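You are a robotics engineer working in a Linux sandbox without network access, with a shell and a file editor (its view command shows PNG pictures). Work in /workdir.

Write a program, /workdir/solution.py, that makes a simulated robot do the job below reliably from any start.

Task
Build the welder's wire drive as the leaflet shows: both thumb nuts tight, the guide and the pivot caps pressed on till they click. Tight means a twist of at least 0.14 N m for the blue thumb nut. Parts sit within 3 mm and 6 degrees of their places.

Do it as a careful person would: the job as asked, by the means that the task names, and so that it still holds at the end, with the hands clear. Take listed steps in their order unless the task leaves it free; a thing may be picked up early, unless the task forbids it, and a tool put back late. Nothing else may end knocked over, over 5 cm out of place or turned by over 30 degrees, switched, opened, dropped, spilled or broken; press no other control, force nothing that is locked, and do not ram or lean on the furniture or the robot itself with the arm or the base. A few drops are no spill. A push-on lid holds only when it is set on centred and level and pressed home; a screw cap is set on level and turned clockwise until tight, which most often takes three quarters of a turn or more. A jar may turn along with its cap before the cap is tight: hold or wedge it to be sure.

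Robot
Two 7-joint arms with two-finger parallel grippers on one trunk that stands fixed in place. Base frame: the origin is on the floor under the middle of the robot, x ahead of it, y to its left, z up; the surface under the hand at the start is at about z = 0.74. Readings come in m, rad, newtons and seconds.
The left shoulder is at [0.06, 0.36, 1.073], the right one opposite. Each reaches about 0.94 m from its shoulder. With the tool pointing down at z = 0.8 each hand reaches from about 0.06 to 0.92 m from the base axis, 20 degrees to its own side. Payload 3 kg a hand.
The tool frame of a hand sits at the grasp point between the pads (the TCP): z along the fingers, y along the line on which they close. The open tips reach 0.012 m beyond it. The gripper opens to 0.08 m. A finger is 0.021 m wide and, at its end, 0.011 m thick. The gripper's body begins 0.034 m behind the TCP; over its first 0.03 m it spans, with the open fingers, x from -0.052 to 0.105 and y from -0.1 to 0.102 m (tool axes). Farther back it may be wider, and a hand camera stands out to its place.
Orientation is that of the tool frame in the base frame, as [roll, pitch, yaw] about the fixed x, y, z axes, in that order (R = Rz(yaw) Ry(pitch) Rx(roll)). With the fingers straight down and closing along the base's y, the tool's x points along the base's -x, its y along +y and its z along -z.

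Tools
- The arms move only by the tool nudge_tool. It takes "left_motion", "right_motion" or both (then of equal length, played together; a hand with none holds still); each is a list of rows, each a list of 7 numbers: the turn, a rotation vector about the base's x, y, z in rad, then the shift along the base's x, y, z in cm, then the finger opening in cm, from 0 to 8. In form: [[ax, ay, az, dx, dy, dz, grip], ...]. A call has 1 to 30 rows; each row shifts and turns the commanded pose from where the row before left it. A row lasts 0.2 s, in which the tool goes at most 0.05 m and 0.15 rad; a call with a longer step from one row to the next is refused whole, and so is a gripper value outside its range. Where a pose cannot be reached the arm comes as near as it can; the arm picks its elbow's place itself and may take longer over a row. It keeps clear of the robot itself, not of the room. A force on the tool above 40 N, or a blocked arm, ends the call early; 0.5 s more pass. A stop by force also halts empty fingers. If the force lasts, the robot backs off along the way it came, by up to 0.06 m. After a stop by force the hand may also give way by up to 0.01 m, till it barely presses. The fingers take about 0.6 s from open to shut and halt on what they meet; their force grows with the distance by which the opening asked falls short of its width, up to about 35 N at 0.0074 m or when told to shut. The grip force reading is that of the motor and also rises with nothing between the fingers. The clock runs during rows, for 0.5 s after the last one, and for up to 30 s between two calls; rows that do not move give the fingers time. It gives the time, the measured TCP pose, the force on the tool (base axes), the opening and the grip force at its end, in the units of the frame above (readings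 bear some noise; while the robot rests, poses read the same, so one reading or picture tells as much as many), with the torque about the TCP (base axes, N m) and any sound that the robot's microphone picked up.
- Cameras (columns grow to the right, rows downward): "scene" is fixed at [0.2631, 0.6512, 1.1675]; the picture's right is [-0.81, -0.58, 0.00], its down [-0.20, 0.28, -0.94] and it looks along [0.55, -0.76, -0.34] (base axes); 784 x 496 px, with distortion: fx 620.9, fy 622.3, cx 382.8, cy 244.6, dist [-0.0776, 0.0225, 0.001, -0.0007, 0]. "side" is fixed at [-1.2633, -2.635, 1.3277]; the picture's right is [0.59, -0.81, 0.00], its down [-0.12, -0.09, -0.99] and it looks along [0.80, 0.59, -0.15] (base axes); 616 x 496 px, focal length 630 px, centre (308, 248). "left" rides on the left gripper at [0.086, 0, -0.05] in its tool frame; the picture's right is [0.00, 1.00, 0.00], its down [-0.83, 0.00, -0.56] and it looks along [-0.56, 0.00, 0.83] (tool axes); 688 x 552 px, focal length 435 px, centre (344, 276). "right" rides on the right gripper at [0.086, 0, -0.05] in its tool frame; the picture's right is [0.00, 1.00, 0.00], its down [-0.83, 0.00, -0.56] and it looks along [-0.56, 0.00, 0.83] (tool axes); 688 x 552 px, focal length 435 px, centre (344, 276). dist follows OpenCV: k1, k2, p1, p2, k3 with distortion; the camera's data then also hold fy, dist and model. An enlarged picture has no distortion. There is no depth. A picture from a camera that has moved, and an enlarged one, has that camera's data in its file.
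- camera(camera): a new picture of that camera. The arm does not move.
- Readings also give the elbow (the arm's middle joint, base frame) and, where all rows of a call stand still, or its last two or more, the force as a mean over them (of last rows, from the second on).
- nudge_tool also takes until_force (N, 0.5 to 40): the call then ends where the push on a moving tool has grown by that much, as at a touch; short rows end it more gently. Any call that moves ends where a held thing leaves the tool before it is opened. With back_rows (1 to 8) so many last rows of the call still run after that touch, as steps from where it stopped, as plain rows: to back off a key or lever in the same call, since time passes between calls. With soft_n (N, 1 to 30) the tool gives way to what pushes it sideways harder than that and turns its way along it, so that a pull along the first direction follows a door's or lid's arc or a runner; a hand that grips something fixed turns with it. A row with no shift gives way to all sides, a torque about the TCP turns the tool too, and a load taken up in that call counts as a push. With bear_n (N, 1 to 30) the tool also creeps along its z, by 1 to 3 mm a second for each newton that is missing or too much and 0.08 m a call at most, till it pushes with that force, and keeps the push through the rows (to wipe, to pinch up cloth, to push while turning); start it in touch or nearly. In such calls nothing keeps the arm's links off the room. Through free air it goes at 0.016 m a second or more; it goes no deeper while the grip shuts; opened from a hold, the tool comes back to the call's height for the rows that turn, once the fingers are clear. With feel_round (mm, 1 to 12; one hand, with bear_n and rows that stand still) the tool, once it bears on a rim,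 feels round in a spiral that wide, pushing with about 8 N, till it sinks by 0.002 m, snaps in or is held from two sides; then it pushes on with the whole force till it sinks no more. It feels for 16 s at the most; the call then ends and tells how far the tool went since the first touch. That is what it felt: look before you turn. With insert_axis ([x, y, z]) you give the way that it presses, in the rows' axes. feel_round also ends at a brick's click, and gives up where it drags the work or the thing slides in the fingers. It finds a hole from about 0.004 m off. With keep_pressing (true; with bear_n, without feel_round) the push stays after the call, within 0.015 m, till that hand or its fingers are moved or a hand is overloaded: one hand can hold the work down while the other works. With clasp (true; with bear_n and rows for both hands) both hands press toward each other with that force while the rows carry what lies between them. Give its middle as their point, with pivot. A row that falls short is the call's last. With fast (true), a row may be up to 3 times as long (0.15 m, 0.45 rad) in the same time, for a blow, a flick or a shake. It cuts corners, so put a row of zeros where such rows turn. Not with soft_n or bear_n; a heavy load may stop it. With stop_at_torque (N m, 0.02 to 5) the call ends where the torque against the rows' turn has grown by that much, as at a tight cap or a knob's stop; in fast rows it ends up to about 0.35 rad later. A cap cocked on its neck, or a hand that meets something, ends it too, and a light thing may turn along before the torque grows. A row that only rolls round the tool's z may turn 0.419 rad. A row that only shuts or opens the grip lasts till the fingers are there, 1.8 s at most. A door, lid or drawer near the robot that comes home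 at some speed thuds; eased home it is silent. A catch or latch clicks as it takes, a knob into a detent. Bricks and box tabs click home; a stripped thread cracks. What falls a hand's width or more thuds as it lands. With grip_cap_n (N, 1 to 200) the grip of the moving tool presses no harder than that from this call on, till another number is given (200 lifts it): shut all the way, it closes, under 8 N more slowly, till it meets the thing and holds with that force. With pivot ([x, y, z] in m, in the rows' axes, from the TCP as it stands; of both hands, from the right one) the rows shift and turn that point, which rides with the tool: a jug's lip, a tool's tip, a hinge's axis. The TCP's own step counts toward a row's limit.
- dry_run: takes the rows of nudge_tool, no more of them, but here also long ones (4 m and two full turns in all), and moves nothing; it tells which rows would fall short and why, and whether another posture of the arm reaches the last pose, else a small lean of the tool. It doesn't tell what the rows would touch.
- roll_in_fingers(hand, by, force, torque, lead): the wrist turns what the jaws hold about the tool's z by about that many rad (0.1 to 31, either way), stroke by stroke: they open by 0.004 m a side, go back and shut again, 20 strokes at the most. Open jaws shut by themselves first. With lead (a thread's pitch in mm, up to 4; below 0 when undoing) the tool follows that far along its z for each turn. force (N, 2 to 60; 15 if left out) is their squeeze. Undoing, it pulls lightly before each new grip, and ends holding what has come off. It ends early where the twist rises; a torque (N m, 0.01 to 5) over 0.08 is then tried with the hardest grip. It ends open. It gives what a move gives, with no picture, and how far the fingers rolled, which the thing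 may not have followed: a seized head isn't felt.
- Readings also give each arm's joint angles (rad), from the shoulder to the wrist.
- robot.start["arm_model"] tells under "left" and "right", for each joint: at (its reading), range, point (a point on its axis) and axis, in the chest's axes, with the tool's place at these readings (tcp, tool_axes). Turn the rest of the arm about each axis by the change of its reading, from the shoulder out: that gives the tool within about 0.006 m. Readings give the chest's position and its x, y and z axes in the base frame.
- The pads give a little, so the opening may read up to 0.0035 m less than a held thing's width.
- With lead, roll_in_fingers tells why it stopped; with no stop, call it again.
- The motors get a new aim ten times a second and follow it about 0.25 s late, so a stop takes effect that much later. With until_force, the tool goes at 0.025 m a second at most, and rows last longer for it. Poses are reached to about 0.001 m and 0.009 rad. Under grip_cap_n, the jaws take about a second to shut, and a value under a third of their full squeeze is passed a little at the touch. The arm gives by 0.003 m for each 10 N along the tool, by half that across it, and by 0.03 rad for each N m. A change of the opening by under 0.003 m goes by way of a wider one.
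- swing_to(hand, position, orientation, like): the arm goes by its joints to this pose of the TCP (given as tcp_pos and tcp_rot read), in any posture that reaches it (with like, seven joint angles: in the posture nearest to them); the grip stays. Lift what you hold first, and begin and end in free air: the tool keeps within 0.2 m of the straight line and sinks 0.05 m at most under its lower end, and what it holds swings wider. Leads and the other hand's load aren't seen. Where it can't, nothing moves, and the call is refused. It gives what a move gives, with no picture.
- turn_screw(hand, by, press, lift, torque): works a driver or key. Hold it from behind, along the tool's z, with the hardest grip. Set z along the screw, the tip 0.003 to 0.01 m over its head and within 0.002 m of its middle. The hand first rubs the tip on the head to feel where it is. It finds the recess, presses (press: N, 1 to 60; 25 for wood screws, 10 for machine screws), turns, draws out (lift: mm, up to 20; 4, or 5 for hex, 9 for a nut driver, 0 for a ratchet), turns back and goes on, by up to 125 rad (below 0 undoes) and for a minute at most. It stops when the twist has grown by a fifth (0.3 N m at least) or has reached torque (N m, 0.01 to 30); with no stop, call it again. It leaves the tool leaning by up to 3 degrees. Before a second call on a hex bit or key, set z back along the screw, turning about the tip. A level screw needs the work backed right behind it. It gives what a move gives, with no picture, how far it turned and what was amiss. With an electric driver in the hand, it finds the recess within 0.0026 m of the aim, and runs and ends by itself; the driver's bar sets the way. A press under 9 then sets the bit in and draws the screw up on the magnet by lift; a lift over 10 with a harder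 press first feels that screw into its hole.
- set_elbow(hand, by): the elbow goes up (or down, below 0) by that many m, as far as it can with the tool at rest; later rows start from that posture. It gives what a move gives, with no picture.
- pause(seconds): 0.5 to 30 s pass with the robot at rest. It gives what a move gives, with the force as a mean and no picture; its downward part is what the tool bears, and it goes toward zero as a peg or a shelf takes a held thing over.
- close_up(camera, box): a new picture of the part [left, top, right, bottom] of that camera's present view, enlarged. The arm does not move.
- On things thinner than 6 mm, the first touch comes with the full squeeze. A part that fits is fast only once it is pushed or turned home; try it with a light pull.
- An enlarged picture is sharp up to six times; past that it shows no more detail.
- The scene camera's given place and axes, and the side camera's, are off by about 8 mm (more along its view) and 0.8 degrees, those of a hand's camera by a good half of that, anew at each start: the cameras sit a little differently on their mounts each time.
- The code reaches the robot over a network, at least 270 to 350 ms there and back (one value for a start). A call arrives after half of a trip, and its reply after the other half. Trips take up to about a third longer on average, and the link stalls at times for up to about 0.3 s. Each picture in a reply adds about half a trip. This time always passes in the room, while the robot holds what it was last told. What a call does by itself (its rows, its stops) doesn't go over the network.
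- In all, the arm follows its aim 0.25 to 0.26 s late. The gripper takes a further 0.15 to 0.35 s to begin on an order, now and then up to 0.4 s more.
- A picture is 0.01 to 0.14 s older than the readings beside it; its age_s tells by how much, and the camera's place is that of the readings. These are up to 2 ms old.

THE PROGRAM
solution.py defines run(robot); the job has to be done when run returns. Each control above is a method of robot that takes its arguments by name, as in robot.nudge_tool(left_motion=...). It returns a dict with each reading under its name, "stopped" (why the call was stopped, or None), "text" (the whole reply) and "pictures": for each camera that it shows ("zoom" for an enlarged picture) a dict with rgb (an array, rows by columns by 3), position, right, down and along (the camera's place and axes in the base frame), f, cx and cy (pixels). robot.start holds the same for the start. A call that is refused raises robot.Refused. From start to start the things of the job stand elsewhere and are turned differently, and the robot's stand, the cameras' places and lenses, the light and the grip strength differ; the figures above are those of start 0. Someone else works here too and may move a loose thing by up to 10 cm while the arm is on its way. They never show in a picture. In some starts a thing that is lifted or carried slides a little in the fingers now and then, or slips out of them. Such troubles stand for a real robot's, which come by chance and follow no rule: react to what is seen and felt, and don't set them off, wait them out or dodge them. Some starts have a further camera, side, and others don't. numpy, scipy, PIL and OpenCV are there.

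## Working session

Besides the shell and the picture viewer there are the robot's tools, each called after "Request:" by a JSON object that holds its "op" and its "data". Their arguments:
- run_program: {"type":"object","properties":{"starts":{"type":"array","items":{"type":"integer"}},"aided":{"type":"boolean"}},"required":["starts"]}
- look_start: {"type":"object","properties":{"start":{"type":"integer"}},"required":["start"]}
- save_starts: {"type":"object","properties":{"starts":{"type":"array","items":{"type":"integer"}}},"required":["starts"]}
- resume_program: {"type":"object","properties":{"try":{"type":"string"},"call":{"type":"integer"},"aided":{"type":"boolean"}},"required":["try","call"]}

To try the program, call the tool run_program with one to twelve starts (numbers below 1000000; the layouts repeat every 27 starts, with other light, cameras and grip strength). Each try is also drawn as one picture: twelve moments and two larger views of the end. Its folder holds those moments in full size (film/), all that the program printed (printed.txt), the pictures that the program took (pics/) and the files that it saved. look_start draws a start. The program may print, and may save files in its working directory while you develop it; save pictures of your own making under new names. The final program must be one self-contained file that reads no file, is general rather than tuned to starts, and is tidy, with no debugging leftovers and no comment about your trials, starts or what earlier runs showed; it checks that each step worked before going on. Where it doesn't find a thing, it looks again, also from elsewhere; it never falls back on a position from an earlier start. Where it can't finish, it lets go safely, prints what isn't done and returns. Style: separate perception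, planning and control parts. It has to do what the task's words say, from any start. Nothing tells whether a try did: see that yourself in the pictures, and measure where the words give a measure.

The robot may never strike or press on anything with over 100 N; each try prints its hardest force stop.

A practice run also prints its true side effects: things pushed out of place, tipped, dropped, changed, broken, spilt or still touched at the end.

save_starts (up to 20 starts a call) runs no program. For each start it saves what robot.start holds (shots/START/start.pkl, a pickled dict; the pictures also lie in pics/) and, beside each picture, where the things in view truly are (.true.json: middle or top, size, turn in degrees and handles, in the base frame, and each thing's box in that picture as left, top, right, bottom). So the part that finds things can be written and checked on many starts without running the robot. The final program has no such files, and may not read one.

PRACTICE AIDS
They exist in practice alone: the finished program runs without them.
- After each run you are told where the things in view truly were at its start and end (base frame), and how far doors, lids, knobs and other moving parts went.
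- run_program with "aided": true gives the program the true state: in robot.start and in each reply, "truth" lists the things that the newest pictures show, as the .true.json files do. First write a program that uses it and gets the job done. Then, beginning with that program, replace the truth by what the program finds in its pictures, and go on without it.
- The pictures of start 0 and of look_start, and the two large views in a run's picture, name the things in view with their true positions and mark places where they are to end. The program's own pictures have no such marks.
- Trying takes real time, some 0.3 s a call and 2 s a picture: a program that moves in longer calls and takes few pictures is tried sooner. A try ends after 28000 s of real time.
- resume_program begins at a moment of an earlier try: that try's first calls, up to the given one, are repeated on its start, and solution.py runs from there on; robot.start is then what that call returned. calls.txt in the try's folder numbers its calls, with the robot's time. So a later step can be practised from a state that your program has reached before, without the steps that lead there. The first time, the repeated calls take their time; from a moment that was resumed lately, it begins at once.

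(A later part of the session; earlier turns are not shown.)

```bash
cd /workdir && sed -n 520,1010p final/solution.py
```

```text
    return outline @ axes.T + [shift, np.zeros(3)]


def project_outline(view, outline, pos, axes):
    """Pixels and unit normals of an outline that has this place and these axes, and which are in view."""
    points = outline[:, 0] @ axes.T + np.asarray(pos)[..., None, :]
    pixels = view.project(points)
    along = view.project(points + 0.2 * MM * outline[:, 1] @ axes.T) - pixels
    normals = along[..., ::-1] * [1, -1] / np.maximum(norm(along), 1e-9)[..., None]
    return pixels, normals, view.inside(pixels, 2)


def outline_score(view, edges, outline, places, axes):
    """From 0 (no edges along the outline) toward 1, for each of the places."""
    pixels, normals, seen = project_outline(view, outline, places, axes)
    match = (pick(edges, pixels) * (normals[..., 0] - 1j * normals[..., 1]) ** 2).real
    return (match * seen).sum(axis=-1) / np.maximum(seen.sum(axis=-1), 0.4 * len(outline))


def nearest_edges(image, pixels, normals, reach):
    """For each pixel, the offset along its normal of a strong edge close by, and a weight."""
    offsets = np.linspace(-2.5 * reach, 2.5 * reach, 41)
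    step = offsets[1] - offsets[0]
    where = np.moveaxis(pixels[:, None] + offsets[:, None] * normals[:, None], -1, 0)[::-1]
    profile = np.stack([map_coordinates(image[..., k], where, order=1, mode="nearest") for k in range(3)], axis=-1)
    slope = norm(gaussian_filter1d(profile, max(0.7 / step, 0.8), axis=1, order=1, mode="nearest")) / step
    peak = (slope[:, 1:-1] >= slope[:, :-2]) & (slope[:, 1:-1] > slope[:, 2:])
    merit = np.sqrt(slope[:, 1:-1]) * np.exp(-0.5 * (offsets[1:-1] / reach) ** 2) * peak
    best = merit.argmax(axis=1) + 1
    before, at, after = (slope[np.arange(len(pixels)), best + k] for k in (-1, 0, 1))
    refined = offsets[best] + 0.5 * step * (before - after) / np.minimum(before - 2 * at + after, -1e-9)
    found = merit.max(axis=1) > 0
    return np.where(found, refined, 0), found * at / (at + 0.15)


def polish(view, outline, placement, start, spread):
    """Fits the numbers that `placement` turns into (place, axes), so that the outline lies on
    the picture's edges; they are expected within `spread` of zero."""
    x, spread = np.array(start, float), np.array(spread)
    scale = view.scale(placement(x)[0])
    tight = max(0.2 * MM * scale, 0.5)
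    for reach in (1.0 * MM, 0.6 * MM, 0.4 * MM):
        pixels, normals, seen = project_outline(view, outline, *placement(x))
        if seen.sum() < 10:
            break
        pixels, normals, used = pixels[seen], normals[seen], outline[seen, 0]
        offsets, weights = nearest_edges(view.remembered(tones, 0.8), pixels, normals, max(reach * scale, 1.0))

        def residuals(x):
            pos, axes = placement(x)
            gaps = ((view.project(pos + used @ axes.T) - pixels) * normals).sum(axis=1) - offsets
            return np.r_[weights * np.arcsinh(gaps / tight), x / spread]

        x = least_squares(residuals, x, x_scale=spread, ftol=1e-4).x
    return x


def calibrate(sightings, points_of, start):
    """Fits a camera's mount and the numbers that `points_of` turns into points, to several
    (picture, {point's index: pixel}). Gives both, and the typical residual in pixels."""
    def residuals(x):
        points = points_of(x[6:])
        errors = [View(picture, x[:6]).project(points[list(pixels)]) - np.array(list(pixels.values()))
                  for picture, pixels in sightings if pixels]
        return np.r_[np.concatenate(errors).ravel(), 0.1 * x[:3] / (6 * MM), 0.1 * x[3:6] / (0.5 * DEG)]

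    fit = least_squares(residuals, np.r_[np.zeros(6), start], x_scale=MM, loss="soft_l1", f_scale=0.3, ftol=1e-6)
    return fit.x[:6], fit.x[6:], 1.5 * np.median(np.abs(fit.fun[:-6]))


# ---- the parts -----------------------------------------------------------------------

@dataclass(frozen=True)
class Look:
    """How a kind of part shows: the least score that counts as a match, the bounds of its
    colour, points on its top that have this colour, and its edges."""
    least: float
    colour: tuple
    face: np.ndarray
    outline: np.ndarray

    def moved(self, axes, shift=np.zeros(3)):
        return replace(self, face=self.face @ axes.T + shift, outline=moved_outline(self.outline, axes, shift))


def look_of(least, colour, face, *edges):
    return Look(least, colour, np.array(face, float) * MM, np.concatenate(edges))


def cross(radius, z):
    return [(radius, 0, z), (-radius, 0, z), (0, radius, z), (0, -radius, z)]


FACING = 0.7  # the least cosine between a tilted wheel's axis and the line of sight
BLACK = ((0.7, 0.75, 0), (1.35, 1.5, 135))
RED = ((1.7, 0.5, 20), (9, 2, 255))
BRASS = ((0.95, 0.1, 40), (1.7, 0.82, 255))
PALE = ((0.8, 0.84, 70), (1.2, 1.25, 255))
BLUE = ((0.3, 1.2, 30), (1.0, 3, 255))
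YELLOW = ((1.0, 0.05, 50), (1.6, 0.5, 255))
WOOD = ((1.07, 0.5, 45), (1.5, 0.85, 255))
LOOKS = {
    GEAR: look_of(0.28, BLACK, cross(7.7, 16) + cross(15, 10), ring(19.3, 10), ring(9.8, 16), ring(5.3, 16)),
    PINION: look_of(0.38, BRASS, cross(6.6, 21), ring(13.3, 10), ring(8.9, 21), ring(4.3, 21)),
    GUIDE: look_of(0.52, PALE, cross(3.5, 28) + [(0, 0, 28)], box_rim(5.8, 7.3, 27.6)),
    ROLL: look_of(0.45, PALE, cross(12, 12), ring(17.7, 12), ring(5.6, 12)),
    NUT: look_of(0.4, BLUE, cross(9, 20) + [(0, 0, 20)], ring(12.5, 19.3)),
    ARM: look_of(0.45, RED, [(34, 0, 23), (15, 0, 23)] + cross(8.2, 24),
                 ring(9.8, 24, span=(50, 310)), ring(4.2, 24), ring(3.8, 26, 45), ring(7.4, 23, 45, span=(-90, 90)),
                 stroke((7, 7.4, 23), (47, 7.4, 23)), stroke((7, -7.4, 23), (47, -7.4, 23))),
    CAP: look_of(0.5, YELLOW, cross(5.5, 14) + [(0, 0, 14)], ring(8.8, 12.9)),
}


def upper_side(kind):
    """The look of the side that a fallen part turns up, in the part's own frame."""
    if kind in PROPPED:
        return replace(LOOKS[kind.standing], least=LOOKS[kind.standing].least + 0.05)
    if kind in ARMS_ON_SIDE:
        up = np.sign(kind.fall.axes[2, 1])
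        rims = ((9.8, 0, 0), (9.8, 24, 0), (12.6, 0.3, 45), (12.8, 12, 45))
        return look_of(0.35, RED, [(38, 7 * up, 18), (20, 7 * up, 18), (0, 9 * up, 6), (0, 9 * up, 18)],
                       *(ring(*rim, span=(90 * up - 70, 90 * up + 70)) for rim in rims),
                       stroke((8, 7.5 * up, 23), (45, 7.5 * up, 23), 16), stroke((8, 7.5 * up, 13), (33, 7.5 * up, 13)))
    if kind is GUIDE_ON_SIDE:
        half_width, level, spin = 5.8, 7.5, -90
        tube = [stroke((x, y, -level), (x, 1.4 * y, -level), 3) for x in (0, 4) for y in (-7, 7)]
        tube += [stroke((0, y, -level), (4, y, -level), 4) for y in (-10, 10)]
    else:
        half_width, level, spin, tube = 7.3, 6, 0, [ring(1.9, 4, 2)]
    face = look_of(0.43, PALE, [(x, y, 0) for x in (-9, 10) for y in (-3, 3)],
                   box_rim(13.8, half_width, 0), stroke((-3.6, -half_width, 0), (-3.6, half_width, 0), 14), *tube)
    return face.moved(rot_y(-90 * DEG), np.array([-level, 0, 14]) * MM).moved(rot_z(spin * DEG))


LOOKS |= {kind: upper_side(kind).moved(kind.fall.axes, kind.fall.foot) for kind in FALLEN}


def outline_of(kind, view, pose):
    """A part's edges in this view. An arm on its side also shows the flanks of its boss and its
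    roller, and its top or its foot."""
    if kind not in ARMS_ON_SIDE:
        return LOOKS[kind].outline
    eye = (pose.local(view.origin) - kind.fall.foot) @ kind.fall.axes / MM
    pieces = [flanks([0, 0, 0], [0, 0, 24], 10, eye, 14), flanks([45, 0, 0], [45, 0, 12], 13, eye, 7)]
    if abs(eye[2]) > 0.25 * norm(eye):
        pieces += [LOOKS[ARM].outline] if eye[2] > 0 else [ring(9.8, 0), ring(4.2, 0), ring(12.6, 0.3, 45)]
    return np.concatenate([LOOKS[kind].outline, moved_outline(np.concatenate(pieces), kind.fall.axes, kind.fall.foot)])


def search(view, kind, places, count=1, yaws=None, glints=0):
    """The best poses of a kind of part among these places of its foot, with their scores.
    So many points of its face may have another colour than its own as `glints` allows."""
    look = LOOKS[kind]
    top = np.median(look.face[:, 2]) * UP
    places = places[view.inside(view.project(places + top))]
    if not len(places):
        return []
    middle = places.mean(axis=0)
    mask, edges, scale = view.remembered(colour_mask, look.colour), view.edges(middle), view.scale(middle)
    busy = cv2.blur(np.float32(np.abs(edges) > 0.35), (int(26 * MM * scale),) * 2) > 0.01
    tinted = cv2.blur(np.float32(mask), (int(18 * MM * scale),) * 2) > 0.2
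    places = places[pick(busy & tinted, view.project(places + top))]
    must_face = yaws is None and kind in PROPPED
    if yaws is None:
        yaws = np.arange(0, max(kind.period, 1e-3), 2 * MM / norm(look.outline[:, 0, :2]).max())
    rows = []
    for yaw in yaws:
        kept, axes, outline = places, rot_z(yaw), outline_of(kind, view, Pose(middle, yaw))
        if must_face:
            kept = kept[(view.origin - kept) @ axes @ kind.fall.axes[:, 2] > FACING * norm(view.origin - kept)]
        misses = np.zeros(len(kept))
        for point in look.face @ axes.T:
            pixels = view.project(kept + point)
            misses += (pick(mask, pixels) == 0) & view.inside(pixels)
            kept, misses = kept[misses <= glints], misses[misses <= glints]
        kept = kept[outline_score(view, edges, outline[::5], kept, axes) > 0.3 * look.least]
        rows.append(np.c_[kept, np.full(len(kept), yaw), outline_score(view, edges, outline, kept, axes)])
    rows, found = np.concatenate(rows), []
    while len(rows) and len(found) < count:
        best = rows[rows[:, 4].argmax()]
        found.append((Pose(best[:3], best[3]), best[4]))
        rows = rows[norm(rows[:, :2] - best[:2]) > 17 * MM]
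    return found


def refine(view, kind, pose):
    """The pose of a standing part, fitted to the picture's edges."""
    def placement(x):
        return pose.pos + [x[0], x[1], 0], rot_z(pose.yaw + x[2] * (kind.period > 0))

    x = polish(view, outline_of(kind, view, pose), placement, np.zeros(3), [3 * MM, 3 * MM, 5 * DEG])
    return Pose(placement(x)[0], pose.yaw + x[2])


def locate(view, kind, guesses, radius, turn=12 * DEG, strictness=1.0):
    """The pose of a part that stands within this radius and turn of one of the guessed poses, or None."""
    turns = np.arange(-turn, turn + DEG, 3 * DEG) if kind.period else np.zeros(1)
    found = [search(view, kind, grid_round(near.pos, radius, 0.8 * MM), yaws=near.yaw + turns, glints=1)
             for near in guesses]
    pose, score = max(chain(*found), key=lambda pair: pair[1], default=(None, 0.0))
    return refine(view, kind, pose) if score > strictness * LOOKS[kind].least else None


def lookalikes(kind, pose):
    """The poses that are hard to tell from this one at a distance: an arm may have its ends swapped."""
    return [pose, Pose(pose.place(2 * kind.middle), pose.yaw + np.pi)] if kind is ARM else [pose]


def find_parts(view, places, wanted, taken=()):
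    """The parts of the wanted kinds that are at these places, clear of the parts already taken."""
    seen = [(score - LOOKS[kind].least, Part(kind, pose))
            for kind in dict.fromkeys(wanted) for pose, score in search(view, kind, places, 5)]
    parts = []
    for margin, part in sorted(seen, key=lambda pair: -pair[0]):
        room = wanted.count(part.kind) > sum(other.kind is part.kind for other in parts)
        if margin > 0 and room and all(gap_between(part.bulk, other.bulk) > -6 * MM for other in [*parts, *taken]):
            parts.append(Part(part.kind, refine(view, part.kind, part.pose)))
    return parts


def identify(views, kinds, middle):
    """The part of one of these kinds near this point on which two of the pictures agree best, or None."""
    best, found = -np.inf, None
    for kind, view in product(kinds, views):
        for pose, score in search(view, kind, grid_round(middle, 26 * MM + norm(kind.middle), 0.8 * MM)):
            places = grid_round(pose.pos, 2.4 * MM, 0.8 * MM)
            yaws = pose.yaw + np.array([-4, -2, 0, 2, 4] if kind.period else [0]) * DEG
            others = [search(other, kind, places, yaws=yaws, glints=1) for other in views if other is not view]
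            for _, second_score in chain(*others):
                margin = (score + second_score) / 2 - LOOKS[kind].least
                if margin > max(best, -0.03 if kind.fall and kind not in PROPPED else 0.06):
                    best, found = margin, Part(kind, refine(view, kind, pose))
    return found


def calibrate_on_parts(pictures, parts):
    """A camera's mount from several pictures of the same parts, and the residual in pixels."""
    mount, tops = np.zeros(6), np.array([part.pose.raised(part.kind.height).pos for part in parts])
    for radius in (16 * MM, 5 * MM):
        sightings = []
        for picture in pictures:
            view, pixels = View(picture, mount), {}
            for k, (part, top) in enumerate(zip(parts, tops)):
                pose = locate(view, part.kind, [Pose(top - part.kind.height * UP, part.pose.yaw)], radius, 3 * DEG)
                if pose:
                    pixels[k] = view.project(pose.raised(part.kind.height).pos)
            sightings.append((picture, pixels))
        if sum(len(pixels) >= 3 for _, pixels in sightings) < 3:
            return mount, np.inf
        mount, x, residual = calibrate(sightings, lambda x: np.c_[x.reshape(-1, 2), tops[:, 2]], tops[:, :2].ravel())
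        tops[:, :2] = x.reshape(-1, 2)
    return mount, residual


def points_on(view, part, pixels):
    """Where the pixels' rays first meet the part; NaN for those that miss it."""
    points, bulk = np.full((len(pixels), 3), np.nan), part.bulk
    for z in np.arange(part.pose.pos[2], bulk[:, 2].max() + 0.5 * MM, 0.5 * MM):
        at = view.to_level(pixels, z)
        hit = ((norm(at[:, None, :2] - bulk[:, :2]) < bulk[:, 3] + 0.7 * MM) & (z < bulk[:, 2] + 0.5 * MM)).any(axis=1)
        points[hit] = at[hit]
    return points


def slide_in_hand(hold, before, tool, after):
    """How far a held part has sunk and pitched between two pictures, and how well its edges
    match then (1 at best). `tool` is the hand's pose in the first picture."""
    part = Part(hold.kind, hold.part_at(tool))
    edges = before.edges(part.pose.pos)
    pixels = np.argwhere(edges[::2, ::4].real < -0.15)[:, ::-1] * [4, 2]
    points = tool.local(points_on(before, part, pixels))
    between_pads = np.abs(points[:, 1]) < hold.grip.width / 2 - 2 * MM
    points, edges = points[between_pads], pick(edges, pixels[between_pads])
    later = after.edges(after.origin + after.axes @ before.axes.T @ (part.pose.pos - before.origin))
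    sinks, results = np.arange(-3, 12, 0.25) * MM, []
    for pitch in np.arange(-12, 13, 2) * DEG:
        moved = tool.place(points @ rot_y(pitch).T - sinks[:, None, None] * UP)
        seen = after.project(after.origin + (moved - before.origin) @ before.axes @ after.axes.T)
        match = (pick(later, seen) * edges.conj()).real.sum(axis=1) / max((np.abs(edges) ** 2).sum(), 1.0)
        results.append((match.max() - 0.005 * abs(pitch) / DEG, sinks[match.argmax()], pitch))
    match, sunk, pitch = max(results)
    return sunk, pitch, match


def find_on_pin(view, seat, plate):
    """The pose of a part that is on this seat's pin, at any height; None if it doesn't show there."""
    target, look = seat.on(plate), LOOKS[seat.kind]
    across = np.cross(UP, target.pos - view.origin)
    heights = np.arange(-4 * MM, seat.pin_length + 4 * MM, 0.4 * MM)
    places = (target.pos + heights[:, None, None] * UP
              + np.linspace(-2 * MM, 2 * MM, 9)[:, None] * across / norm(across)).reshape(-1, 3)
    best, pose = 0.8 * look.least, None
    for yaw in target.yaw + (np.arange(-22, 23) * DEG if seat.kind.period else np.zeros(1)):
        face = view.project(places[:, None] + look.face @ rot_z(yaw).T)
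        tinted = pick(view.remembered(colour_mask, look.colour), face).mean(axis=1) > 0.45
        scores = tinted * outline_score(view, view.edges(target.pos), look.outline, places, rot_z(yaw))
        if scores.max() > best:
            best, pose = scores.max(), Pose(np.r_[target.pos[:2], places[scores.argmax(), 2]], yaw)
    return pose


def is_seated(seen, target):
    return seen.pos[2] - target.pos[2] < 3.2 * MM


# ---- the board -----------------------------------------------------------------------

def find_board(view, z):
    """The pose of the parts board's top as far as it shows, and whether all of it does."""
    wood = cv2.morphologyEx(view.remembered(colour_mask, WOOD), cv2.MORPH_OPEN, np.ones((5, 5), np.uint8))
    contours, _ = cv2.findContours(wood, cv2.RETR_EXTERNAL, cv2.CHAIN_APPROX_SIMPLE)
    for contour in sorted(contours, key=cv2.contourArea, reverse=True):
        middle, sides, angle = cv2.minAreaRect(np.float32(view.to_level(contour[:, 0], z)[:, :2]))
        if min(sides) > 0.5 * BOARD_HALF and max(sides) < 2.5 * BOARD_HALF:
            return Pose(np.r_[middle, z], angle * DEG), np.allclose(sides, 2 * BOARD_HALF, atol=18 * MM)
    return None, False


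# ---- the plate -----------------------------------------------------------------------

def find_screw_heads(view, z):
    """Pixels of the dark round spots that have the size of a screw head at this height."""
    grey = cv2.GaussianBlur(view.rgb.astype(np.float32).mean(axis=2), (0, 0), 0.7)
    reach = int(np.clip(5 * view.f * SCREW_RADIUS / (view.origin[2] - z), 15, 151)) | 1
    ground = cv2.morphologyEx(grey, cv2.MORPH_CLOSE, np.ones((reach, reach), np.uint8))
    count, labels, stats, _ = cv2.connectedComponentsWithStats(np.uint8(grey < 0.55 * ground))
    heads = []
    for k in range(1, count):
        left, top, width, height, area = stats[k]
        if area < 12 or not view.inside(np.array([[left, top], [left + width, top + height]]), 5).all():
            continue
        window, corner = np.s_[top - 5:top + height + 5, left - 5:left + width + 5], np.array([left, top]) - 5
        core, patch = np.uint8(labels[window] == k), grey[window]
        spot = view.to_level(np.argwhere(core)[:, ::-1] + corner, z)[:, :2]
        radii = 2 * np.sqrt(np.maximum(np.linalg.eigvalsh(np.cov(spot.T)), 0)) / SCREW_RADIUS
        near = cv2.dilate(core, np.ones((5, 5), np.uint8))
        rim = cv2.dilate(core, np.ones((7, 7), np.uint8)) > near
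        dark, light = np.percentile(patch[core > 0], 30), np.median(patch[rim])
        if radii[0] < 0.72 or radii[1] > 1.45 or dark > 0.5 * light or np.percentile(patch[rim], 5) < 0.65 * light:
            continue
        weight = np.clip(((light - patch) / (light - dark) - 0.25) / 0.5, 0, 1) * near
        rows, columns = np.indices(patch.shape)
        heads.append(np.array([(weight * columns).sum(), (weight * rows).sum()]) / weight.sum() + corner)
    return np.array(heads).reshape(-1, 2)


def fit_flat(local, seen):
    """The upright pose that best lays the local points on the seen ones."""
    a, b = local - local.mean(axis=0), seen - seen.mean(axis=0)
    yaw = np.arctan2((a[:, 0] * b[:, 1] - a[:, 1] * b[:, 0]).sum(), (a[:, :2] * b[:, :2]).sum())
    return Pose(seen.mean(axis=0) - rot_z(yaw) @ local.mean(axis=0), yaw)


def plate_score(view, plate, fitted):
    """How well the plate's pins and the parts on them show at this pose."""
    eye = plate.local(view.origin) / MM
    pieces = [ring(radius, top, x, y) for x, y, radius, top in np.array(PLATE_BOSSES) / MM]
    pieces += [flanks([x, y, 0.4 * top], [x, y, 0.9 * top], radius, eye, 5)
               for x, y, radius, top in np.array(PLATE_PINS) / MM]
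    for seat in {(seat.x, seat.y): seat for seat in fitted}.values():
        pieces.append(moved_outline(LOOKS[seat.kind].outline, rot_z(seat.yaw), [seat.x, seat.y, seat.z]))
    return outline_score(view, view.edges(plate.pos), np.concatenate(pieces), plate.pos, rot_z(plate.yaw))


def plate_poses(view, z, tolerance):
    """The poses of the plate that lay two or more of its screws on dark spots, each with {screw's index: pixel}."""
    pixels = find_screw_heads(view, z + SCREWS[0, 2])
    spots = view.to_level(pixels, z + SCREWS[0, 2])
    for i, j in combinations(range(len(spots)), 2):
        for a, b in permutations(range(len(SCREWS)), 2):
            if abs(norm(SCREWS[a] - SCREWS[b]) - norm(spots[i] - spots[j])) < tolerance:
                gaps = norm(fit_flat(SCREWS[[a, b]], spots[[i, j]]).place(SCREWS)[:, None] - spots)
                found = np.flatnonzero(gaps.min(axis=1) < 1.5 * tolerance)
                which = gaps[found].argmin(axis=1)
                yield fit_flat(SCREWS[found], spots[which]), dict(zip(found, pixels[which]))


def plate_shift(one, other):
    return norm(one.place(SCREWS) - other.place(SCREWS)).max()


def find_plate(view, z, fitted, tolerance, near=None):
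    """The plate's pose and the pixels of its screws, or (None, {}). A pose close to the one
    that it is known to be `near` needs no further proof."""
    best, result = 0.15, (None, {})
    for pose, screws in plate_poses(view, z, tolerance):
        if near and plate_shift(pose, near) < 4 * tolerance:
            score = len(screws)
        else:
            score = plate_score(view, pose, fitted) * (1 + 0.3 * (len(screws) - 2))
        if score > best:
            best, result = score, (pose, screws)
    return result


def is_plate_at(view, plate, fitted):
    """Whether a screw, or else the pins, show where they are at this pose."""
    spots = view.to_level(find_screw_heads(view, plate.pos[2] + SCREWS[0, 2]), plate.pos[2] + SCREWS[0, 2])
    return (norm(spots[:, None] - plate.place(SCREWS)) < 2.5 * MM).any() or plate_score(view, plate, fitted) > 0.06


def calibrate_on_plate(sightings, plate):
    mount, x, residual = calibrate(sightings, lambda x: Pose(x[:3], x[3]).place(SCREWS), np.r_[plate.pos, plate.yaw])
    return mount, Pose(x[:3], x[3]), residual


# ======================================================================================
# Planning
# ======================================================================================

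REACH_MARGIN = 7 * MM
LEAST_CLEARANCE, GOOD_CLEARANCE = 1.2 * MM, 5 * MM
LEANS = np.array([0, -4, 4, -8, 8, -12, 12, -16, 16, -20, 20, -24, -28, -32, -36, -40]) * DEG
STAGING_COST = 1.6
LONGEST_PULL = 35 * MM
CARRY_MARGIN = 13 * MM
STEEPEST_LEAN, TIPPING_ROOM = -60 * DEG, 20 * MM
TIPPING_YAWS = {"left": np.array([-120, -100, -140]) * DEG, "right": np.array([120, 100, 140]) * DEG}


def bearing(side, point):
    offset = point - SHOULDER[side]
    return np.arctan2(offset[1], offset[0])


def yaw_limits(side, point):
    return bearing(side, point) + np.array(YAW_RANGE[side]) + [0.25, -0.25]


def reach_to_spare(side, pose):
    """By how much the arm is short of its full stretch in this pose."""
    along = pose.axes[:, 2]
    flange = pose.pos - WRIST_TO_TCP * along - SHOULDER[side]
    axial = flange @ along
    return ARM_LENGTH - np.hypot(axial, norm(flange - axial * along) - WRIST_OFFSET)


def within_reach(side, pose, margin):
    """The pose, drawn toward the shoulder as far as the arm needs."""
    inward = rot_z(bearing(side, pose.pos))[:, 0] * -1
    for _ in range(3):
        pose = pose.shifted(inward * max(0.0, margin - reach_to_spare(side, pose)))
    return pose


def viewpoint(side, point, distance, turn, lean):
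    """A pose in which the hand's camera looks at the point; `turn` counts from the arm's bearing."""
    pose = ToolPose(np.zeros(3), np.clip(bearing(side, point) + turn, *yaw_limits(side, point)), lean)
    return within_reach(side, pose.shifted(point - pose.axes @ (CAMERA_AT + distance * CAMERA_ALONG)), 0.02)


def park_pose(side):
    return ToolPose(SHOULDER[side] + [0.42, np.sign(SHOULDER[side][1]) * 0.05, -0.09])


def can_work(side, pose):
    """Whether the arm reaches this pose, and stays clear of the other one at rest."""
    other = park_pose("right" if side == "left" else "left").pos
    hand = np.array([pose.pos, pose.pos - WRIST_TO_TCP * pose.axes[:, 2]])
    return reach_to_spare(side, pose) > REACH_MARGIN and norm((hand - other) * LEVEL).min() > 0.24


@cache
def hand_bars(opening):
    """The fingers and the gripper's body as bars along the closing line, which is always level:
    rows of (x, y, z, half length) in the tool frame."""
    fingers = [(x, sign * (opening + thickness) / 2, z, thickness / 2) for z, thickness in FINGER_PROFILE
               for x in np.linspace(-FINGER_HALF_WIDTH, FINGER_HALF_WIDTH, 5) for sign in (-1, 1)]
    body = [(x, 0, z, half) for half, corners in BODY_PROFILES for start, end in zip(corners, corners[1:])
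            for x, z in np.linspace(start, end, int(norm(np.subtract(end, start)) / (7 * MM)) + 2)]
    return np.array(fingers + body)


def bars_beside(pose, bars, obstacles):
    """The level gap between each bar of a hand and each cylinder, and the bars' middles."""
    middles = pose.pos + bars[:, :3] @ pose.axes.T
    across, along, _ = np.abs(pose.local(middles)[:, None] - pose.local(obstacles[:, :3])).transpose(2, 0, 1)
    return np.hypot(across, np.maximum(along - bars[:, 3:], 0.0)) - obstacles[:, 3], middles


def clearance(pose, bars, obstacles):
    """The least gap between a hand and upright cylinders that it comes down on from above.
    Heights are known better than places, so a gap in height counts for more."""
    beside, middles = bars_beside(pose, bars, obstacles)
    return np.maximum(beside, 2.5 * (middles[:, 2:] - obstacles[:, 2])).min(initial=1.0)


def bars_ahead(pose, bars):
    """How far ahead of the robot each bar of a hand reaches."""
    return pose.pos[0] + bars[:, :3] @ pose.axes[0] + bars[:, 3] * abs(pose.axes[0, 1])
```

```bash
cd /workdir && sed -n 1010,1480p final/solution.py
```

```text
    return pose.pos[0] + bars[:, :3] @ pose.axes[0] + bars[:, 3] * abs(pose.axes[0, 1])


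def grip_pose(part_pose, grip, yaw, lean):
    """The hand's pose that holds the part this way. A leaning finger has its lowest corner at
    the grip's height, near the part's middle."""
    pose = ToolPose(part_pose.place(grip.middle + (grip.tips + FINGER_HALF_WIDTH * abs(np.sin(lean))) * UP), yaw, lean)
    return pose.shifted(rot_z(yaw)[:, 0] * 7 * MM * np.sin(lean) - TIP * pose.axes[:, 2])


def grip_options(side, bench, obstacles, part_pose, grip, lean):
    """The free and reachable poses of a hand on a part at this pose, each with a cost that grows as it
    comes near obstacles, out beyond the far edge of the work, or close to a pose that has failed."""
    low, high = yaw_limits(side, part_pose.pos)
    step, phase = (10 * DEG, 0.0) if grip.angle is None else (np.pi, part_pose.yaw + grip.angle + grip.askew)
    hand, far_edge = hand_bars(grip.opening), bench.far_edge
    near = obstacles[(norm(obstacles[:, :2] - part_pose.pos[:2]) < 0.15 + obstacles[:, 3])
                     & (obstacles[:, 2] > part_pose.pos[2] + 0.5 * MM)]
    options = []
    for yaw in phase + step * np.arange(np.ceil((low - phase) / step), np.floor((high - phase) / step) + 1):
        pose = grip_pose(part_pose, grip, yaw, lean)
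        if can_work(side, pose) and (gap := clearance(pose, hand, near)) > LEAST_CLEARANCE:
            options.append((pose, max(0.0, GOOD_CLEARANCE - gap) / (2 * MM) + 3 * bench.failures_at(pose)
                            + max(0.0, bars_ahead(pose, hand).max() - far_edge) / (40 * MM)))
    return options


@dataclass
class Transfer:
    """How a hand takes a part from one pose to another, which may be its seat. A fallen part that
    is tipped up on the way has no target pose."""
    cost: float
    part: Part
    side: str
    grip: Grip
    pick: ToolPose
    place: ToolPose
    target: Pose | None
    to_seat: bool


def plan_transfer(side, bench, part, source, target, exact, limit=np.inf):
    """The best way, cheaper than the limit, for a hand to take the part from the source pose to the
    target; or None. Only grips that don't turn the part are `exact` enough for a seat."""
    kind, obstacles, best = part.kind, bench.obstacles(but=part), None
    released = target.raised(SEATED if exact and kind is GEAR else 0.0)  # the hand just clears the tall pins
    for lean, (rank, grip) in product(LEANS, enumerate(kind.grips)):
        base = abs(lean) / (8 * DEG) * ({ROLL: 1.6, NUT: 2.5}.get(kind, 1) if exact else 1)
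        base += 2 * (rank > 0) + abs(grip.askew) / (15 * DEG)
        if base > limit or (exact and grip.askew):
            continue
        picks = grip_options(side, bench, obstacles, source, grip, lean)
        places = grip_options(side, bench, obstacles, released, replace(grip, askew=0.0), lean) if picks else []
        for (pick_pose, pick_cost), (place, place_cost) in product(picks, places):
            turn = place.yaw - pick_pose.yaw
            if not kind.period or abs(wrap(source.yaw + grip.askew + turn - target.yaw, kind.period)) < DEG:
                cost = base + pick_cost + place_cost + 0.1 * abs(turn) + style_cost(side, kind, target, place)
                if cost < limit:
                    best, limit = Transfer(cost, part, side, grip, pick_pose, place, target, exact), cost
    return best


def style_cost(side, kind, target, place):
    """An arm is best held with its roller under the camera, and a nut with the wrist wound back."""
    if kind is ARM:
        return 0.5 * (1 + np.cos(place.yaw - target.yaw))
    if kind is NUT:
        return 0.3 * (yaw_limits(side, target.pos)[1] - place.yaw)
    return 0.1 * abs(place.yaw - bearing(side, target.pos))


def free_spots(bench, part, count=8):
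    """Level places with room for the part and a hand, the best for both arms first."""
    spots = bench.spots(12 * MM, 0.0)
    spots = spots[spots[:, 2] < bench.plate.pos[2] - MM]
    obstacles = bench.obstacles(but=part)
    gaps = norm(spots[:, None, :2] - obstacles[:, :2]) - obstacles[:, 3]
    room = np.where(obstacles[:, 2] > spots[:, None, 2] + MM, gaps, 1.0).min(axis=1)
    to_edge, size = bench.to_board_edge(spots), part.kind.radius
    stretch = sum(np.maximum(0.0, norm(spots[:, :2] - shoulder[:2]) - 0.77) for shoulder in SHOULDER.values())
    merit = np.minimum(room - size, 22 * MM) + 0.3 * np.minimum(to_edge - size, 15 * MM) - 0.6 * stretch
    merit -= 6 * MM * (spots[:, 2] < bench.board.pos[2] - MM)
    merit[(room < size + 4 * MM) | (to_edge < size + 2 * MM)] = -np.inf
    chosen = []
    while len(chosen) < count and merit.max() > -np.inf:
        chosen.append(spots[merit.argmax()])
        merit[norm(spots - chosen[-1]) < 25 * MM] = -np.inf
    return chosen


def poses_at(spot, kind):
    yaws = np.arange(0, max(kind.period, 1e-3), 30 * DEG)
    return [Pose(spot - rot_z(yaw) @ kind.middle, yaw) for yaw in yaws]


def tipping_picks(bench, kind, source, obstacles):
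    """The ways to take a fallen part, as (side, grip, pose, cost). A hand that has to turn it
    comes with its camera toward the part's top."""
    turn_up = kind.fall.turn_up
    leans = np.array([20, 10, 0] if turn_up else [20, 10, 0, -10, -20, -30]) * DEG
    for side, (rank, grip), lean in product(SHOULDER, enumerate(kind.grips), leans):
        for pose, cost in grip_options(side, bench, obstacles, source, grip, lean):
            if not turn_up or (np.cos(pose.yaw - source.yaw) < -0.5 and lean - turn_up >= STEEPEST_LEAN):
                too_steep = max(0.0, LEANS.min() - lean + turn_up)
                yield side, grip, pose, cost + rank + abs(lean) / (16 * DEG) + too_steep / (8 * DEG)


def plan_tipping(bench, part, source, limit):
    """The best way, cheaper than the limit, to tip a fallen part up: a hand takes it from the source
    pose and leans over backward at a free spot."""
    kind, obstacles = part.kind, bench.obstacles(but=part)
    picks = sorted(tipping_picks(bench, kind, source, obstacles), key=lambda way: way[3])
    balls, spots, best = placed_bulk(kind.bulk, source), free_spots(bench, part) if picks else [], None
    for (side, grip, pick_pose, pick_cost), (rank, spot) in product(picks, enumerate(spots)):
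        held, hand = (balls[:, :3] - balls[:, 3:] * UP - pick_pose.pos) @ pick_pose.axes, hand_bars(grip.opening)
        for turn in TIPPING_YAWS[side] if pick_cost + 0.1 * rank < limit else ():
            place = ToolPose(spot, bearing(side, spot) + turn, pick_pose.lean - kind.fall.turn_up)
            centres = held @ place.axes.T
            place = place.shifted(-np.r_[centres[:, :2].mean(axis=0), (centres[:, 2] - balls[:, 3]).min()])
            poses = (place, replace(place.raised(TIPPING_ROOM), lean=pick_pose.lean))
            gap = min(clearance(pose, hand, np.r_[obstacles, [[*spot[:2], bench.table_z, 1.0]]]) for pose in poses)
            cost = pick_cost + 0.1 * rank + 0.1 * abs(place.yaw - pick_pose.yaw)
            cost += max(0.0, 2 * GOOD_CLEARANCE - gap) / (4 * MM)
            if cost < limit and gap > GOOD_CLEARANCE and all(can_work(side, pose) for pose in poses):
                best, limit = Transfer(cost, part, side, grip, pick_pose, place, None, False), cost
    return best


def plan_next_move(builder, bench, seat, parts):
    """The next transfer that brings one of the parts toward this seat: the builder's own to the seat,
    one that tips a fallen part up, or one to a spot that suits these better. None if there is no way."""
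    def plan_onward(part, source, limit):
        if part.kind.fall:
            return plan_tipping(bench, part, source, limit)
        return plan_transfer(builder, bench, part, source, seat.on(bench.plate), True, limit)

    best, least = None, np.inf
    for part in parts:
        best = plan_onward(part, part.pose, least) or best
        least = best.cost if best else least
    for part in parts if least > STAGING_COST else ():
        for rank, spot in enumerate(free_spots(bench, part)):
            for pose in poses_at(spot, part.kind) if rank < 3 or best is None else ():
                cost = STAGING_COST + 0.2 * rank
                onward = plan_onward(part, pose, least - cost)
                for side in SHOULDER if onward else ():
                    limit = (least - cost - onward.cost) / 0.4
                    if staging := plan_transfer(side, bench, part, part.pose, pose, False, limit):
                        best, least = staging, cost + onward.cost + 0.4 * staging.cost
    return best


def plan_route(bench, kind, start, goal):
    """Where a carried part had best turn its way, so that it passes over few things and edges."""
    things = np.concatenate([placed_bulk(PLATE_BULK, bench.plate), *(part.bulk for part in bench.loose)])

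    def risk(one, other):
        points = np.linspace(one, other, 24)
        gaps = (norm(points[:, None, :2] - things[:, :2]) - things[:, 3]).min(axis=1)
        over = np.clip(1 - (np.stack([gaps, bench.to_board_edge(points)]) - kind.radius) / (15 * MM), 0, 1)
        return norm((other - one)[:2]) * (1 + [4, 2] @ over).mean()

    return min([(start + goal) / 2, *bench.spots(25 * MM, 30 * MM)], key=lambda via: risk(start, via) + risk(via, goal))


def passing_height(bench, hold, pose):
    """The least height at which a hand and its part pass over what stands near this pose.
    Behind the work, where the leaflet stands, they keep higher."""
    part, hand, obstacles = hold.part_at(pose), hand_bars(hold.grip.width), bench.obstacles()
    bulk = placed_bulk(hold.kind.bulk, part)
    beside, middles = bars_beside(pose, hand, obstacles)
    gaps = np.r_[beside, norm(bulk[:, None, :2] - obstacles[:, :2]) - bulk[:, 3:] - obstacles[:, 3]]
    ahead = np.r_[bars_ahead(pose, hand), bulk[:, 0]]
    floor = np.maximum(bench.board.pos[2], bench.table_z + 1.5 * np.minimum(ahead - bench.far_edge, 0.1))
    tops = np.maximum(((gaps < CARRY_MARGIN) * obstacles[:, 2]).max(axis=1), floor)
    return pose.pos[2] + (tops - np.r_[middles[:, 2], np.full(len(bulk), part.pos[2])]).max() + CARRY_MARGIN


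def plan_carry(side, bench, hold, start, goal):
    """A hand's poses from over one pose to over another. They keep the part low, so that its fall is
    short if it slips."""
    ends = [hold.part_at(pose).place(hold.kind.middle) for pose in (start, goal)]
    via = plan_route(bench, hold.kind, *ends)
    lengths = np.cumsum([0, norm((via - ends[0])[:2]), norm((ends[1] - via)[:2])]) + [0, MM, 2 * MM]
    count = int(np.ceil(max(lengths[-1] / (20 * MM), abs(goal.yaw - start.yaw) / TURN_STEP)))
    poses = []
    for share in np.linspace(0, 1, 2 * count + 1):
        pose = start.blend(goal, share)
        middle = [np.interp(share * lengths[-1], lengths, values) for values in zip(ends[0], via, ends[1])]
        onto_route = (middle - hold.part_at(pose).place(hold.kind.middle)) * LEVEL
        poses.append(within_reach(side, pose.shifted(onto_route), 2 * MM))
    heights = maximum_filter1d([passing_height(bench, hold, pose) for pose in poses], 5)
    return [pose.raised(height - pose.pos[2]) for pose, height in zip(poses[::2], heights[::2])]


def plan_pull(side, bench):
    """The hand's pose on a shaft, and the shift that brings all seats within the reach of an
    upright hand; None if they are already, or if the plate can't be drawn nearer."""
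    plate = bench.plate
    upright = [grip_pose(seat.on(plate), seat.kind.grips[0], 0, 0) for seat in SEATS]
    lack = REACH_MARGIN - min(reach_to_spare(side, pose) for pose in upright)
    shift = -min(lack + 8 * MM, LONGEST_PULL) * rot_z(bearing(side, plate.pos))[:, 0]
    others = np.concatenate([placed_bulk(BOARD_BULK, bench.board), *(part.bulk for part in bench.loose)])
    if lack < 0 or gap_between(placed_bulk(PLATE_BULK, Pose(plate.pos + shift, plate.yaw)), others) < 10 * MM:
        return None
    options = [(cost + abs(lean) / (8 * DEG) + abs(np.cos(pose.yaw - bearing(side, plate.pos))), pose)
               for seat, lean in product(SEATS[:2], LEANS[:7])
               for pose, cost in grip_options(side, bench, bench.obstacles(), seat.on(plate), SHAFT_GRIP, lean)]
    return (min(options, key=lambda option: option[0])[1], shift) if options else None


def turning_range(side, axis, grip, lean, obstacles):
    """The widest span of yaws (high, low) through which a hand can turn a part on this axis."""
    hand, spans = hand_bars(grip.opening), [[]]
    for yaw in np.arange(*yaw_limits(side, axis.pos)[::-1], -5 * DEG):
        pose = grip_pose(axis, grip, yaw, lean)
        if can_work(side, pose) and clearance(pose, hand, obstacles) > LEAST_CLEARANCE:
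            spans[-1].append(yaw)
        else:
            spans.append([])
    span = max(spans, key=len) or [0.0]
    return span[0], span[-1]


# ======================================================================================
# Control
# ======================================================================================

STILL = [(np.zeros(3), np.zeros(3))]


class Setback(Exception):
    """A step went wrong in a way that a new look and a new try may mend."""


class Hand:
    """One arm with its gripper and camera."""

    def __init__(self, robot, side):
        self.robot, self.side = robot, side
        self.mount, self.bias = np.zeros(6), np.zeros(3)
        self.reply = robot.start
        self.hold = self.last_seen = self.last_sound = self.popped_at = None
        self.opening_asked = FULL_OPEN
        self.aim_pos, self.aim_axes = self.pos, self.axes

    # ---- readings

    def reading(self, name):
        return self.reply[f"{self.side}_{name}"]

    @property
    def pos(self):
        return self.reading("tcp_pos") + self.bias

    @property
    def axes(self):
        return Rotation.from_euler("xyz", self.reading("tcp_rot")).as_matrix()

    @property
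    def opening(self):
        return self.reading("opening")

    @property
    def pose(self):
        axes, middle = self.axes, yaw_limits(self.side, self.pos).mean()
        return ToolPose(self.pos, middle + wrap(np.arctan2(-axes[0, 1], axes[1, 1]) - middle), np.arcsin(-axes[2, 0]))

    @property
    def clicked(self):
        return self.last_sound in ("snap", "click")

    def holds(self, grip):
        return -4 * MM < self.opening - grip.width < 2 * MM

    def listen(self, reply):
        """Notes the last sound of a catch, and where the hand was when a part that it doesn't hold popped off."""
        heard = " ".join(line for line in reply["text"].splitlines() if line.startswith("heard"))
        for sound in re.findall("snap|click|pop", heard):
            self.last_sound = sound
            if sound == "pop" and not (self.hold and self.hold.kind in SNAPPING):
                self.popped_at = self.pos

    # ---- moves

    def play(self, rows, **options):
        """Runs rows of (turn, shift), keeps track of the arm's aim, and gives the reason of a stop."""
        motion = [np.r_[turn, 100 * shift, 100 * self.opening_asked].tolist() for turn, shift in rows]
        try:
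            self.reply = self.robot.nudge_tool(**{f"{self.side}_motion": motion}, **options)
        except self.robot.Refused as refusal:
            raise Setback(f"a move of the {self.side} hand was refused: {refusal}") from refusal
        self.listen(self.reply)
        for turn, shift in rows:
            self.aim_pos = self.aim_pos + shift
            self.aim_axes = Rotation.from_rotvec(turn).as_matrix() @ self.aim_axes
        lag = Rotation.from_matrix(self.axes @ self.aim_axes.T).as_rotvec()
        yielded = self.reply["stopped"] or {"bear_n", "soft_n"} & set(options) or norm(self.pos - self.aim_pos) > 8 * MM
        self.aim_pos = self.aim_pos + (1.0 if yielded else 0.3) * (self.pos - self.aim_pos)
        self.aim_axes = Rotation.from_rotvec((1.0 if yielded else 0.5) * lag).as_matrix() @ self.aim_axes
        return self.reply["stopped"]

    def run_rows(self, rows, **options):
        for first in range(0, len(rows), 30):
            if self.play(rows[first:first + 30], **options):
                return self.reply["stopped"]
        return None

    def rows_through(self, legs):
        """Rows through the legs of a path, each a (pose, longest step)."""
        rows, start = [], replace(self.pose, pos=self.aim_pos)
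        pos, axes = self.aim_pos, self.aim_axes
        for goal, step in legs:
            turn = np.hypot(goal.yaw - start.yaw, goal.lean - start.lean)
            count = int(max(np.ceil(norm(goal.pos - start.pos) / step), np.ceil(turn / TURN_STEP - 1e-6)))
            for k in range(1, count + 1):
                pose = within_reach(self.side, start.blend(goal, k / count), 2 * MM)
                rows.append((Rotation.from_matrix(pose.axes @ axes.T).as_rotvec(), pose.pos - pos))
                pos, axes = pose.pos, pose.axes
            start = goal
        return rows

    def follow(self, legs, settle=0, **options):
        """Goes along a path; gives the reason if it was stopped on the way."""
        return self.run_rows(self.rows_through(legs) + STILL * settle, **options)

    def go_along(self, legs):
        """Goes through free air and comes to rest."""
        stop = self.follow(legs, settle=2)
        if stop:
            raise Setback(f"the {self.side} hand was stopped on its way: {stop}")

    def travel(self, goal, height, opening=None):
        """Rises to the height, goes across and comes down to the goal."""
        legs = [(goal.at_least(height), 38 * MM)] + [(goal, 38 * MM)] * int(goal.pos[2] < height)
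        if self.pose.lean < LEANS.min() - DEG:
            legs.insert(0, (replace(self.pose.at_least(height), lean=0.0), 20 * MM))
        if self.pos[2] < height - 8 * MM:
            legs.insert(0, (self.pose.at_least(height), 20 * MM))
        if opening is not None:
            self.opening_asked = opening
        self.go_along(legs)

    def lower(self, goal, force, slow):
        """Comes straight down on the goal, the last stretch slowly; tells whether it met something."""
        line = goal.at_least(self.aim_pos[2] - 2 * MM)
        return bool(self.follow([(line, 5 * MM), (goal.raised(min(slow, line.pos[2] - goal.pos[2])), 5 * MM),
                                 (goal, 1.6 * MM)], until_force=force))

    def work_down(self, goal, swing, force):
        """Presses on toward the goal, while it turns to and fro by this angle."""
        heights = np.arange(self.aim_pos[2] - goal.pos[2], 0, -1.6 * MM)[1:]
        legs = [(replace(goal.raised(height), yaw=goal.yaw + swing * (-1) ** k), 2 * MM)
                for k, height in enumerate(heights)]
        self.follow([*legs, (goal, 2 * MM)], until_force=force)

    def lift(self, height, force):
        """Goes straight up, gently; tells whether something held it back."""
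        return bool(self.follow([(replace(self.pose, pos=self.aim_pos + height * UP), 4 * MM)], until_force=force))

    def twist(self, angle, lead, settle=0, **options):
        """Turns about the vertical and rises by the lead for each turn; gives the reason of a stop."""
        upright = abs(self.pose.lean) < 2 * DEG
        count = int(np.ceil(abs(angle) / (ROLL_STEP if upright else TURN_STEP)))
        rows = [(angle / count * (-self.axes[:, 2] if upright else UP), angle / count * lead / (2 * np.pi) * UP)]
        return self.run_rows(rows * count + STILL * settle, **options)

    def set_opening(self, opening):
        self.opening_asked = opening
        self.play(STILL)

    def ease_off(self):
        """Takes the push off what the hand bears on, so that it won't sink when it lets go."""
        push = self.reading("contact_force")[2]
        if push > 2:
            self.play([(np.zeros(3), ARM_GIVE * push * UP)])

    # ---- pictures

    def developed(self, reply, name):
        """The view in a reply. The camera's place in it also corrects the readings of the hand's place."""
        self.listen(reply)
        picture = reply["pictures"][name]
        change = picture["position"] - self.axes @ CAMERA_AT - self.pos
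        self.bias, self.aim_pos = self.bias + change, self.aim_pos + change
        return View(picture, self.mount)

    def look(self):
        return self.developed(self.robot.camera(camera=self.side), self.side)

    def zoom(self, point, radius):
        """An enlarged picture of a ball round this point."""
        whole = self.robot.start["pictures"][self.side]
        size = np.array(whole["rgb"].shape[1::-1])
        camera = np.column_stack([[0, 1, 0], np.cross(CAMERA_ALONG, [0, 1, 0]), CAMERA_ALONG])
        q = (self.axes.T @ (point - self.pos) - CAMERA_AT) @ camera - self.mount[:3]
        middle = np.array([whole["cx"], whole["cy"]]) + whole["f"] * q[:2] / q[2]
        part = size * np.clip(2 * whole["f"] * radius * norm(q) / q[2] ** 2 / size[1], 1 / 6, 0.95)
        corner = np.clip(middle - part / 2, 0, size - part)
        box = [int(round(v)) for v in (*corner, *(corner + part))]
        return self.developed(self.robot.close_up(camera=self.side, box=box), "zoom")

    def zoom_on(self, kind, pose, margin):
        return self.zoom(pose.place(kind.middle + 0.8 * kind.height * UP), kind.radius + margin)


# ======================================================================================
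# The job
# ======================================================================================

# Viewpoints as (distance, turn from the arm's bearing, lean).
PLATE_VIEWS = ((0.28, 0, 0), (0.21, 80, 0), (0.24, -50, 0), (0.20, -115, -10), (0.27, -180, -30), (0.22, -180, -5))
BOARD_VIEWS = ((0.34, 0, -12), (0.23, -70, 0), (0.23, 85, 0), (0.26, 175, -25))
EXAMINING_VIEWS = ((70, 0), (0, -28), (-70, 0))
SEARCH_POINTS = ((0.72, 0.26), (0.72, 0.08), (0.72, 0.42), (0.62, 0.2), (0.82, 0.2))
FARTHEST_PART = 0.92
NUT_TORQUE = 0.2
MESHING_SWING = 11 * DEG
MOST_TRIES = 14


class Job:
    def __init__(self, robot):
        self.robot = robot
        self.hands = {side: Hand(robot, side) for side in SHOULDER}
        self.builder = self.helper = self.at_work = self.bench = None

    @property
    def travel_z(self):
        return (self.bench.plate.pos[2] if self.bench else TABLE_Z + PLATE_HEIGHT) + 96 * MM

    def hands_nearest(self, point):
        return sorted(self.hands.values(), key=lambda hand: norm(SHOULDER[hand.side] - point))

    def go(self, hand, pose, opening=None):
        """Takes a hand over a pose, once the other one is out of its way."""
        for other in self.hands.values():
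            if other is not hand and norm(other.pos - park_pose(other.side).pos) > 0.03:
                other.travel(park_pose(other.side), self.travel_z)
        self.at_work = hand
        hand.travel(pose.at_least(self.travel_z), self.travel_z, opening)

    def view_of(self, hand, point, distance, turn, lean):
        self.go(hand, viewpoint(hand.side, point, distance, turn * DEG, lean * DEG))
        return hand.look()

    def views_round(self, sides):
        """Pictures of the table from one place after another."""
        for x, y in SEARCH_POINTS:
            for side in sides:
                point = np.array([x, y * np.sign(SHOULDER[side][1]), TABLE_Z])
                yield self.view_of(self.hands[side], point, 0.38, 0, -10)

    def first_views(self, sides):
        for side in sides:
            yield View(self.robot.start["pictures"][side], self.hands[side].mount)
        yield from self.views_round(sides)

    # ---- finding things

    def survey_plate(self):
        """Finds the plate, and calibrates the camera of the hand that is nearer to it."""
        z = TABLE_Z + PLATE_HEIGHT
        for view in self.first_views(("left", "right")):
            plate, _ = find_plate(view, z, [], 9 * MM)
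            if plate is None:
                continue
            self.builder, self.helper = self.hands_nearest(plate.pos)
            sightings = []
            for place in PLATE_VIEWS:
                view = self.view_of(self.builder, plate.pos, *place)
```

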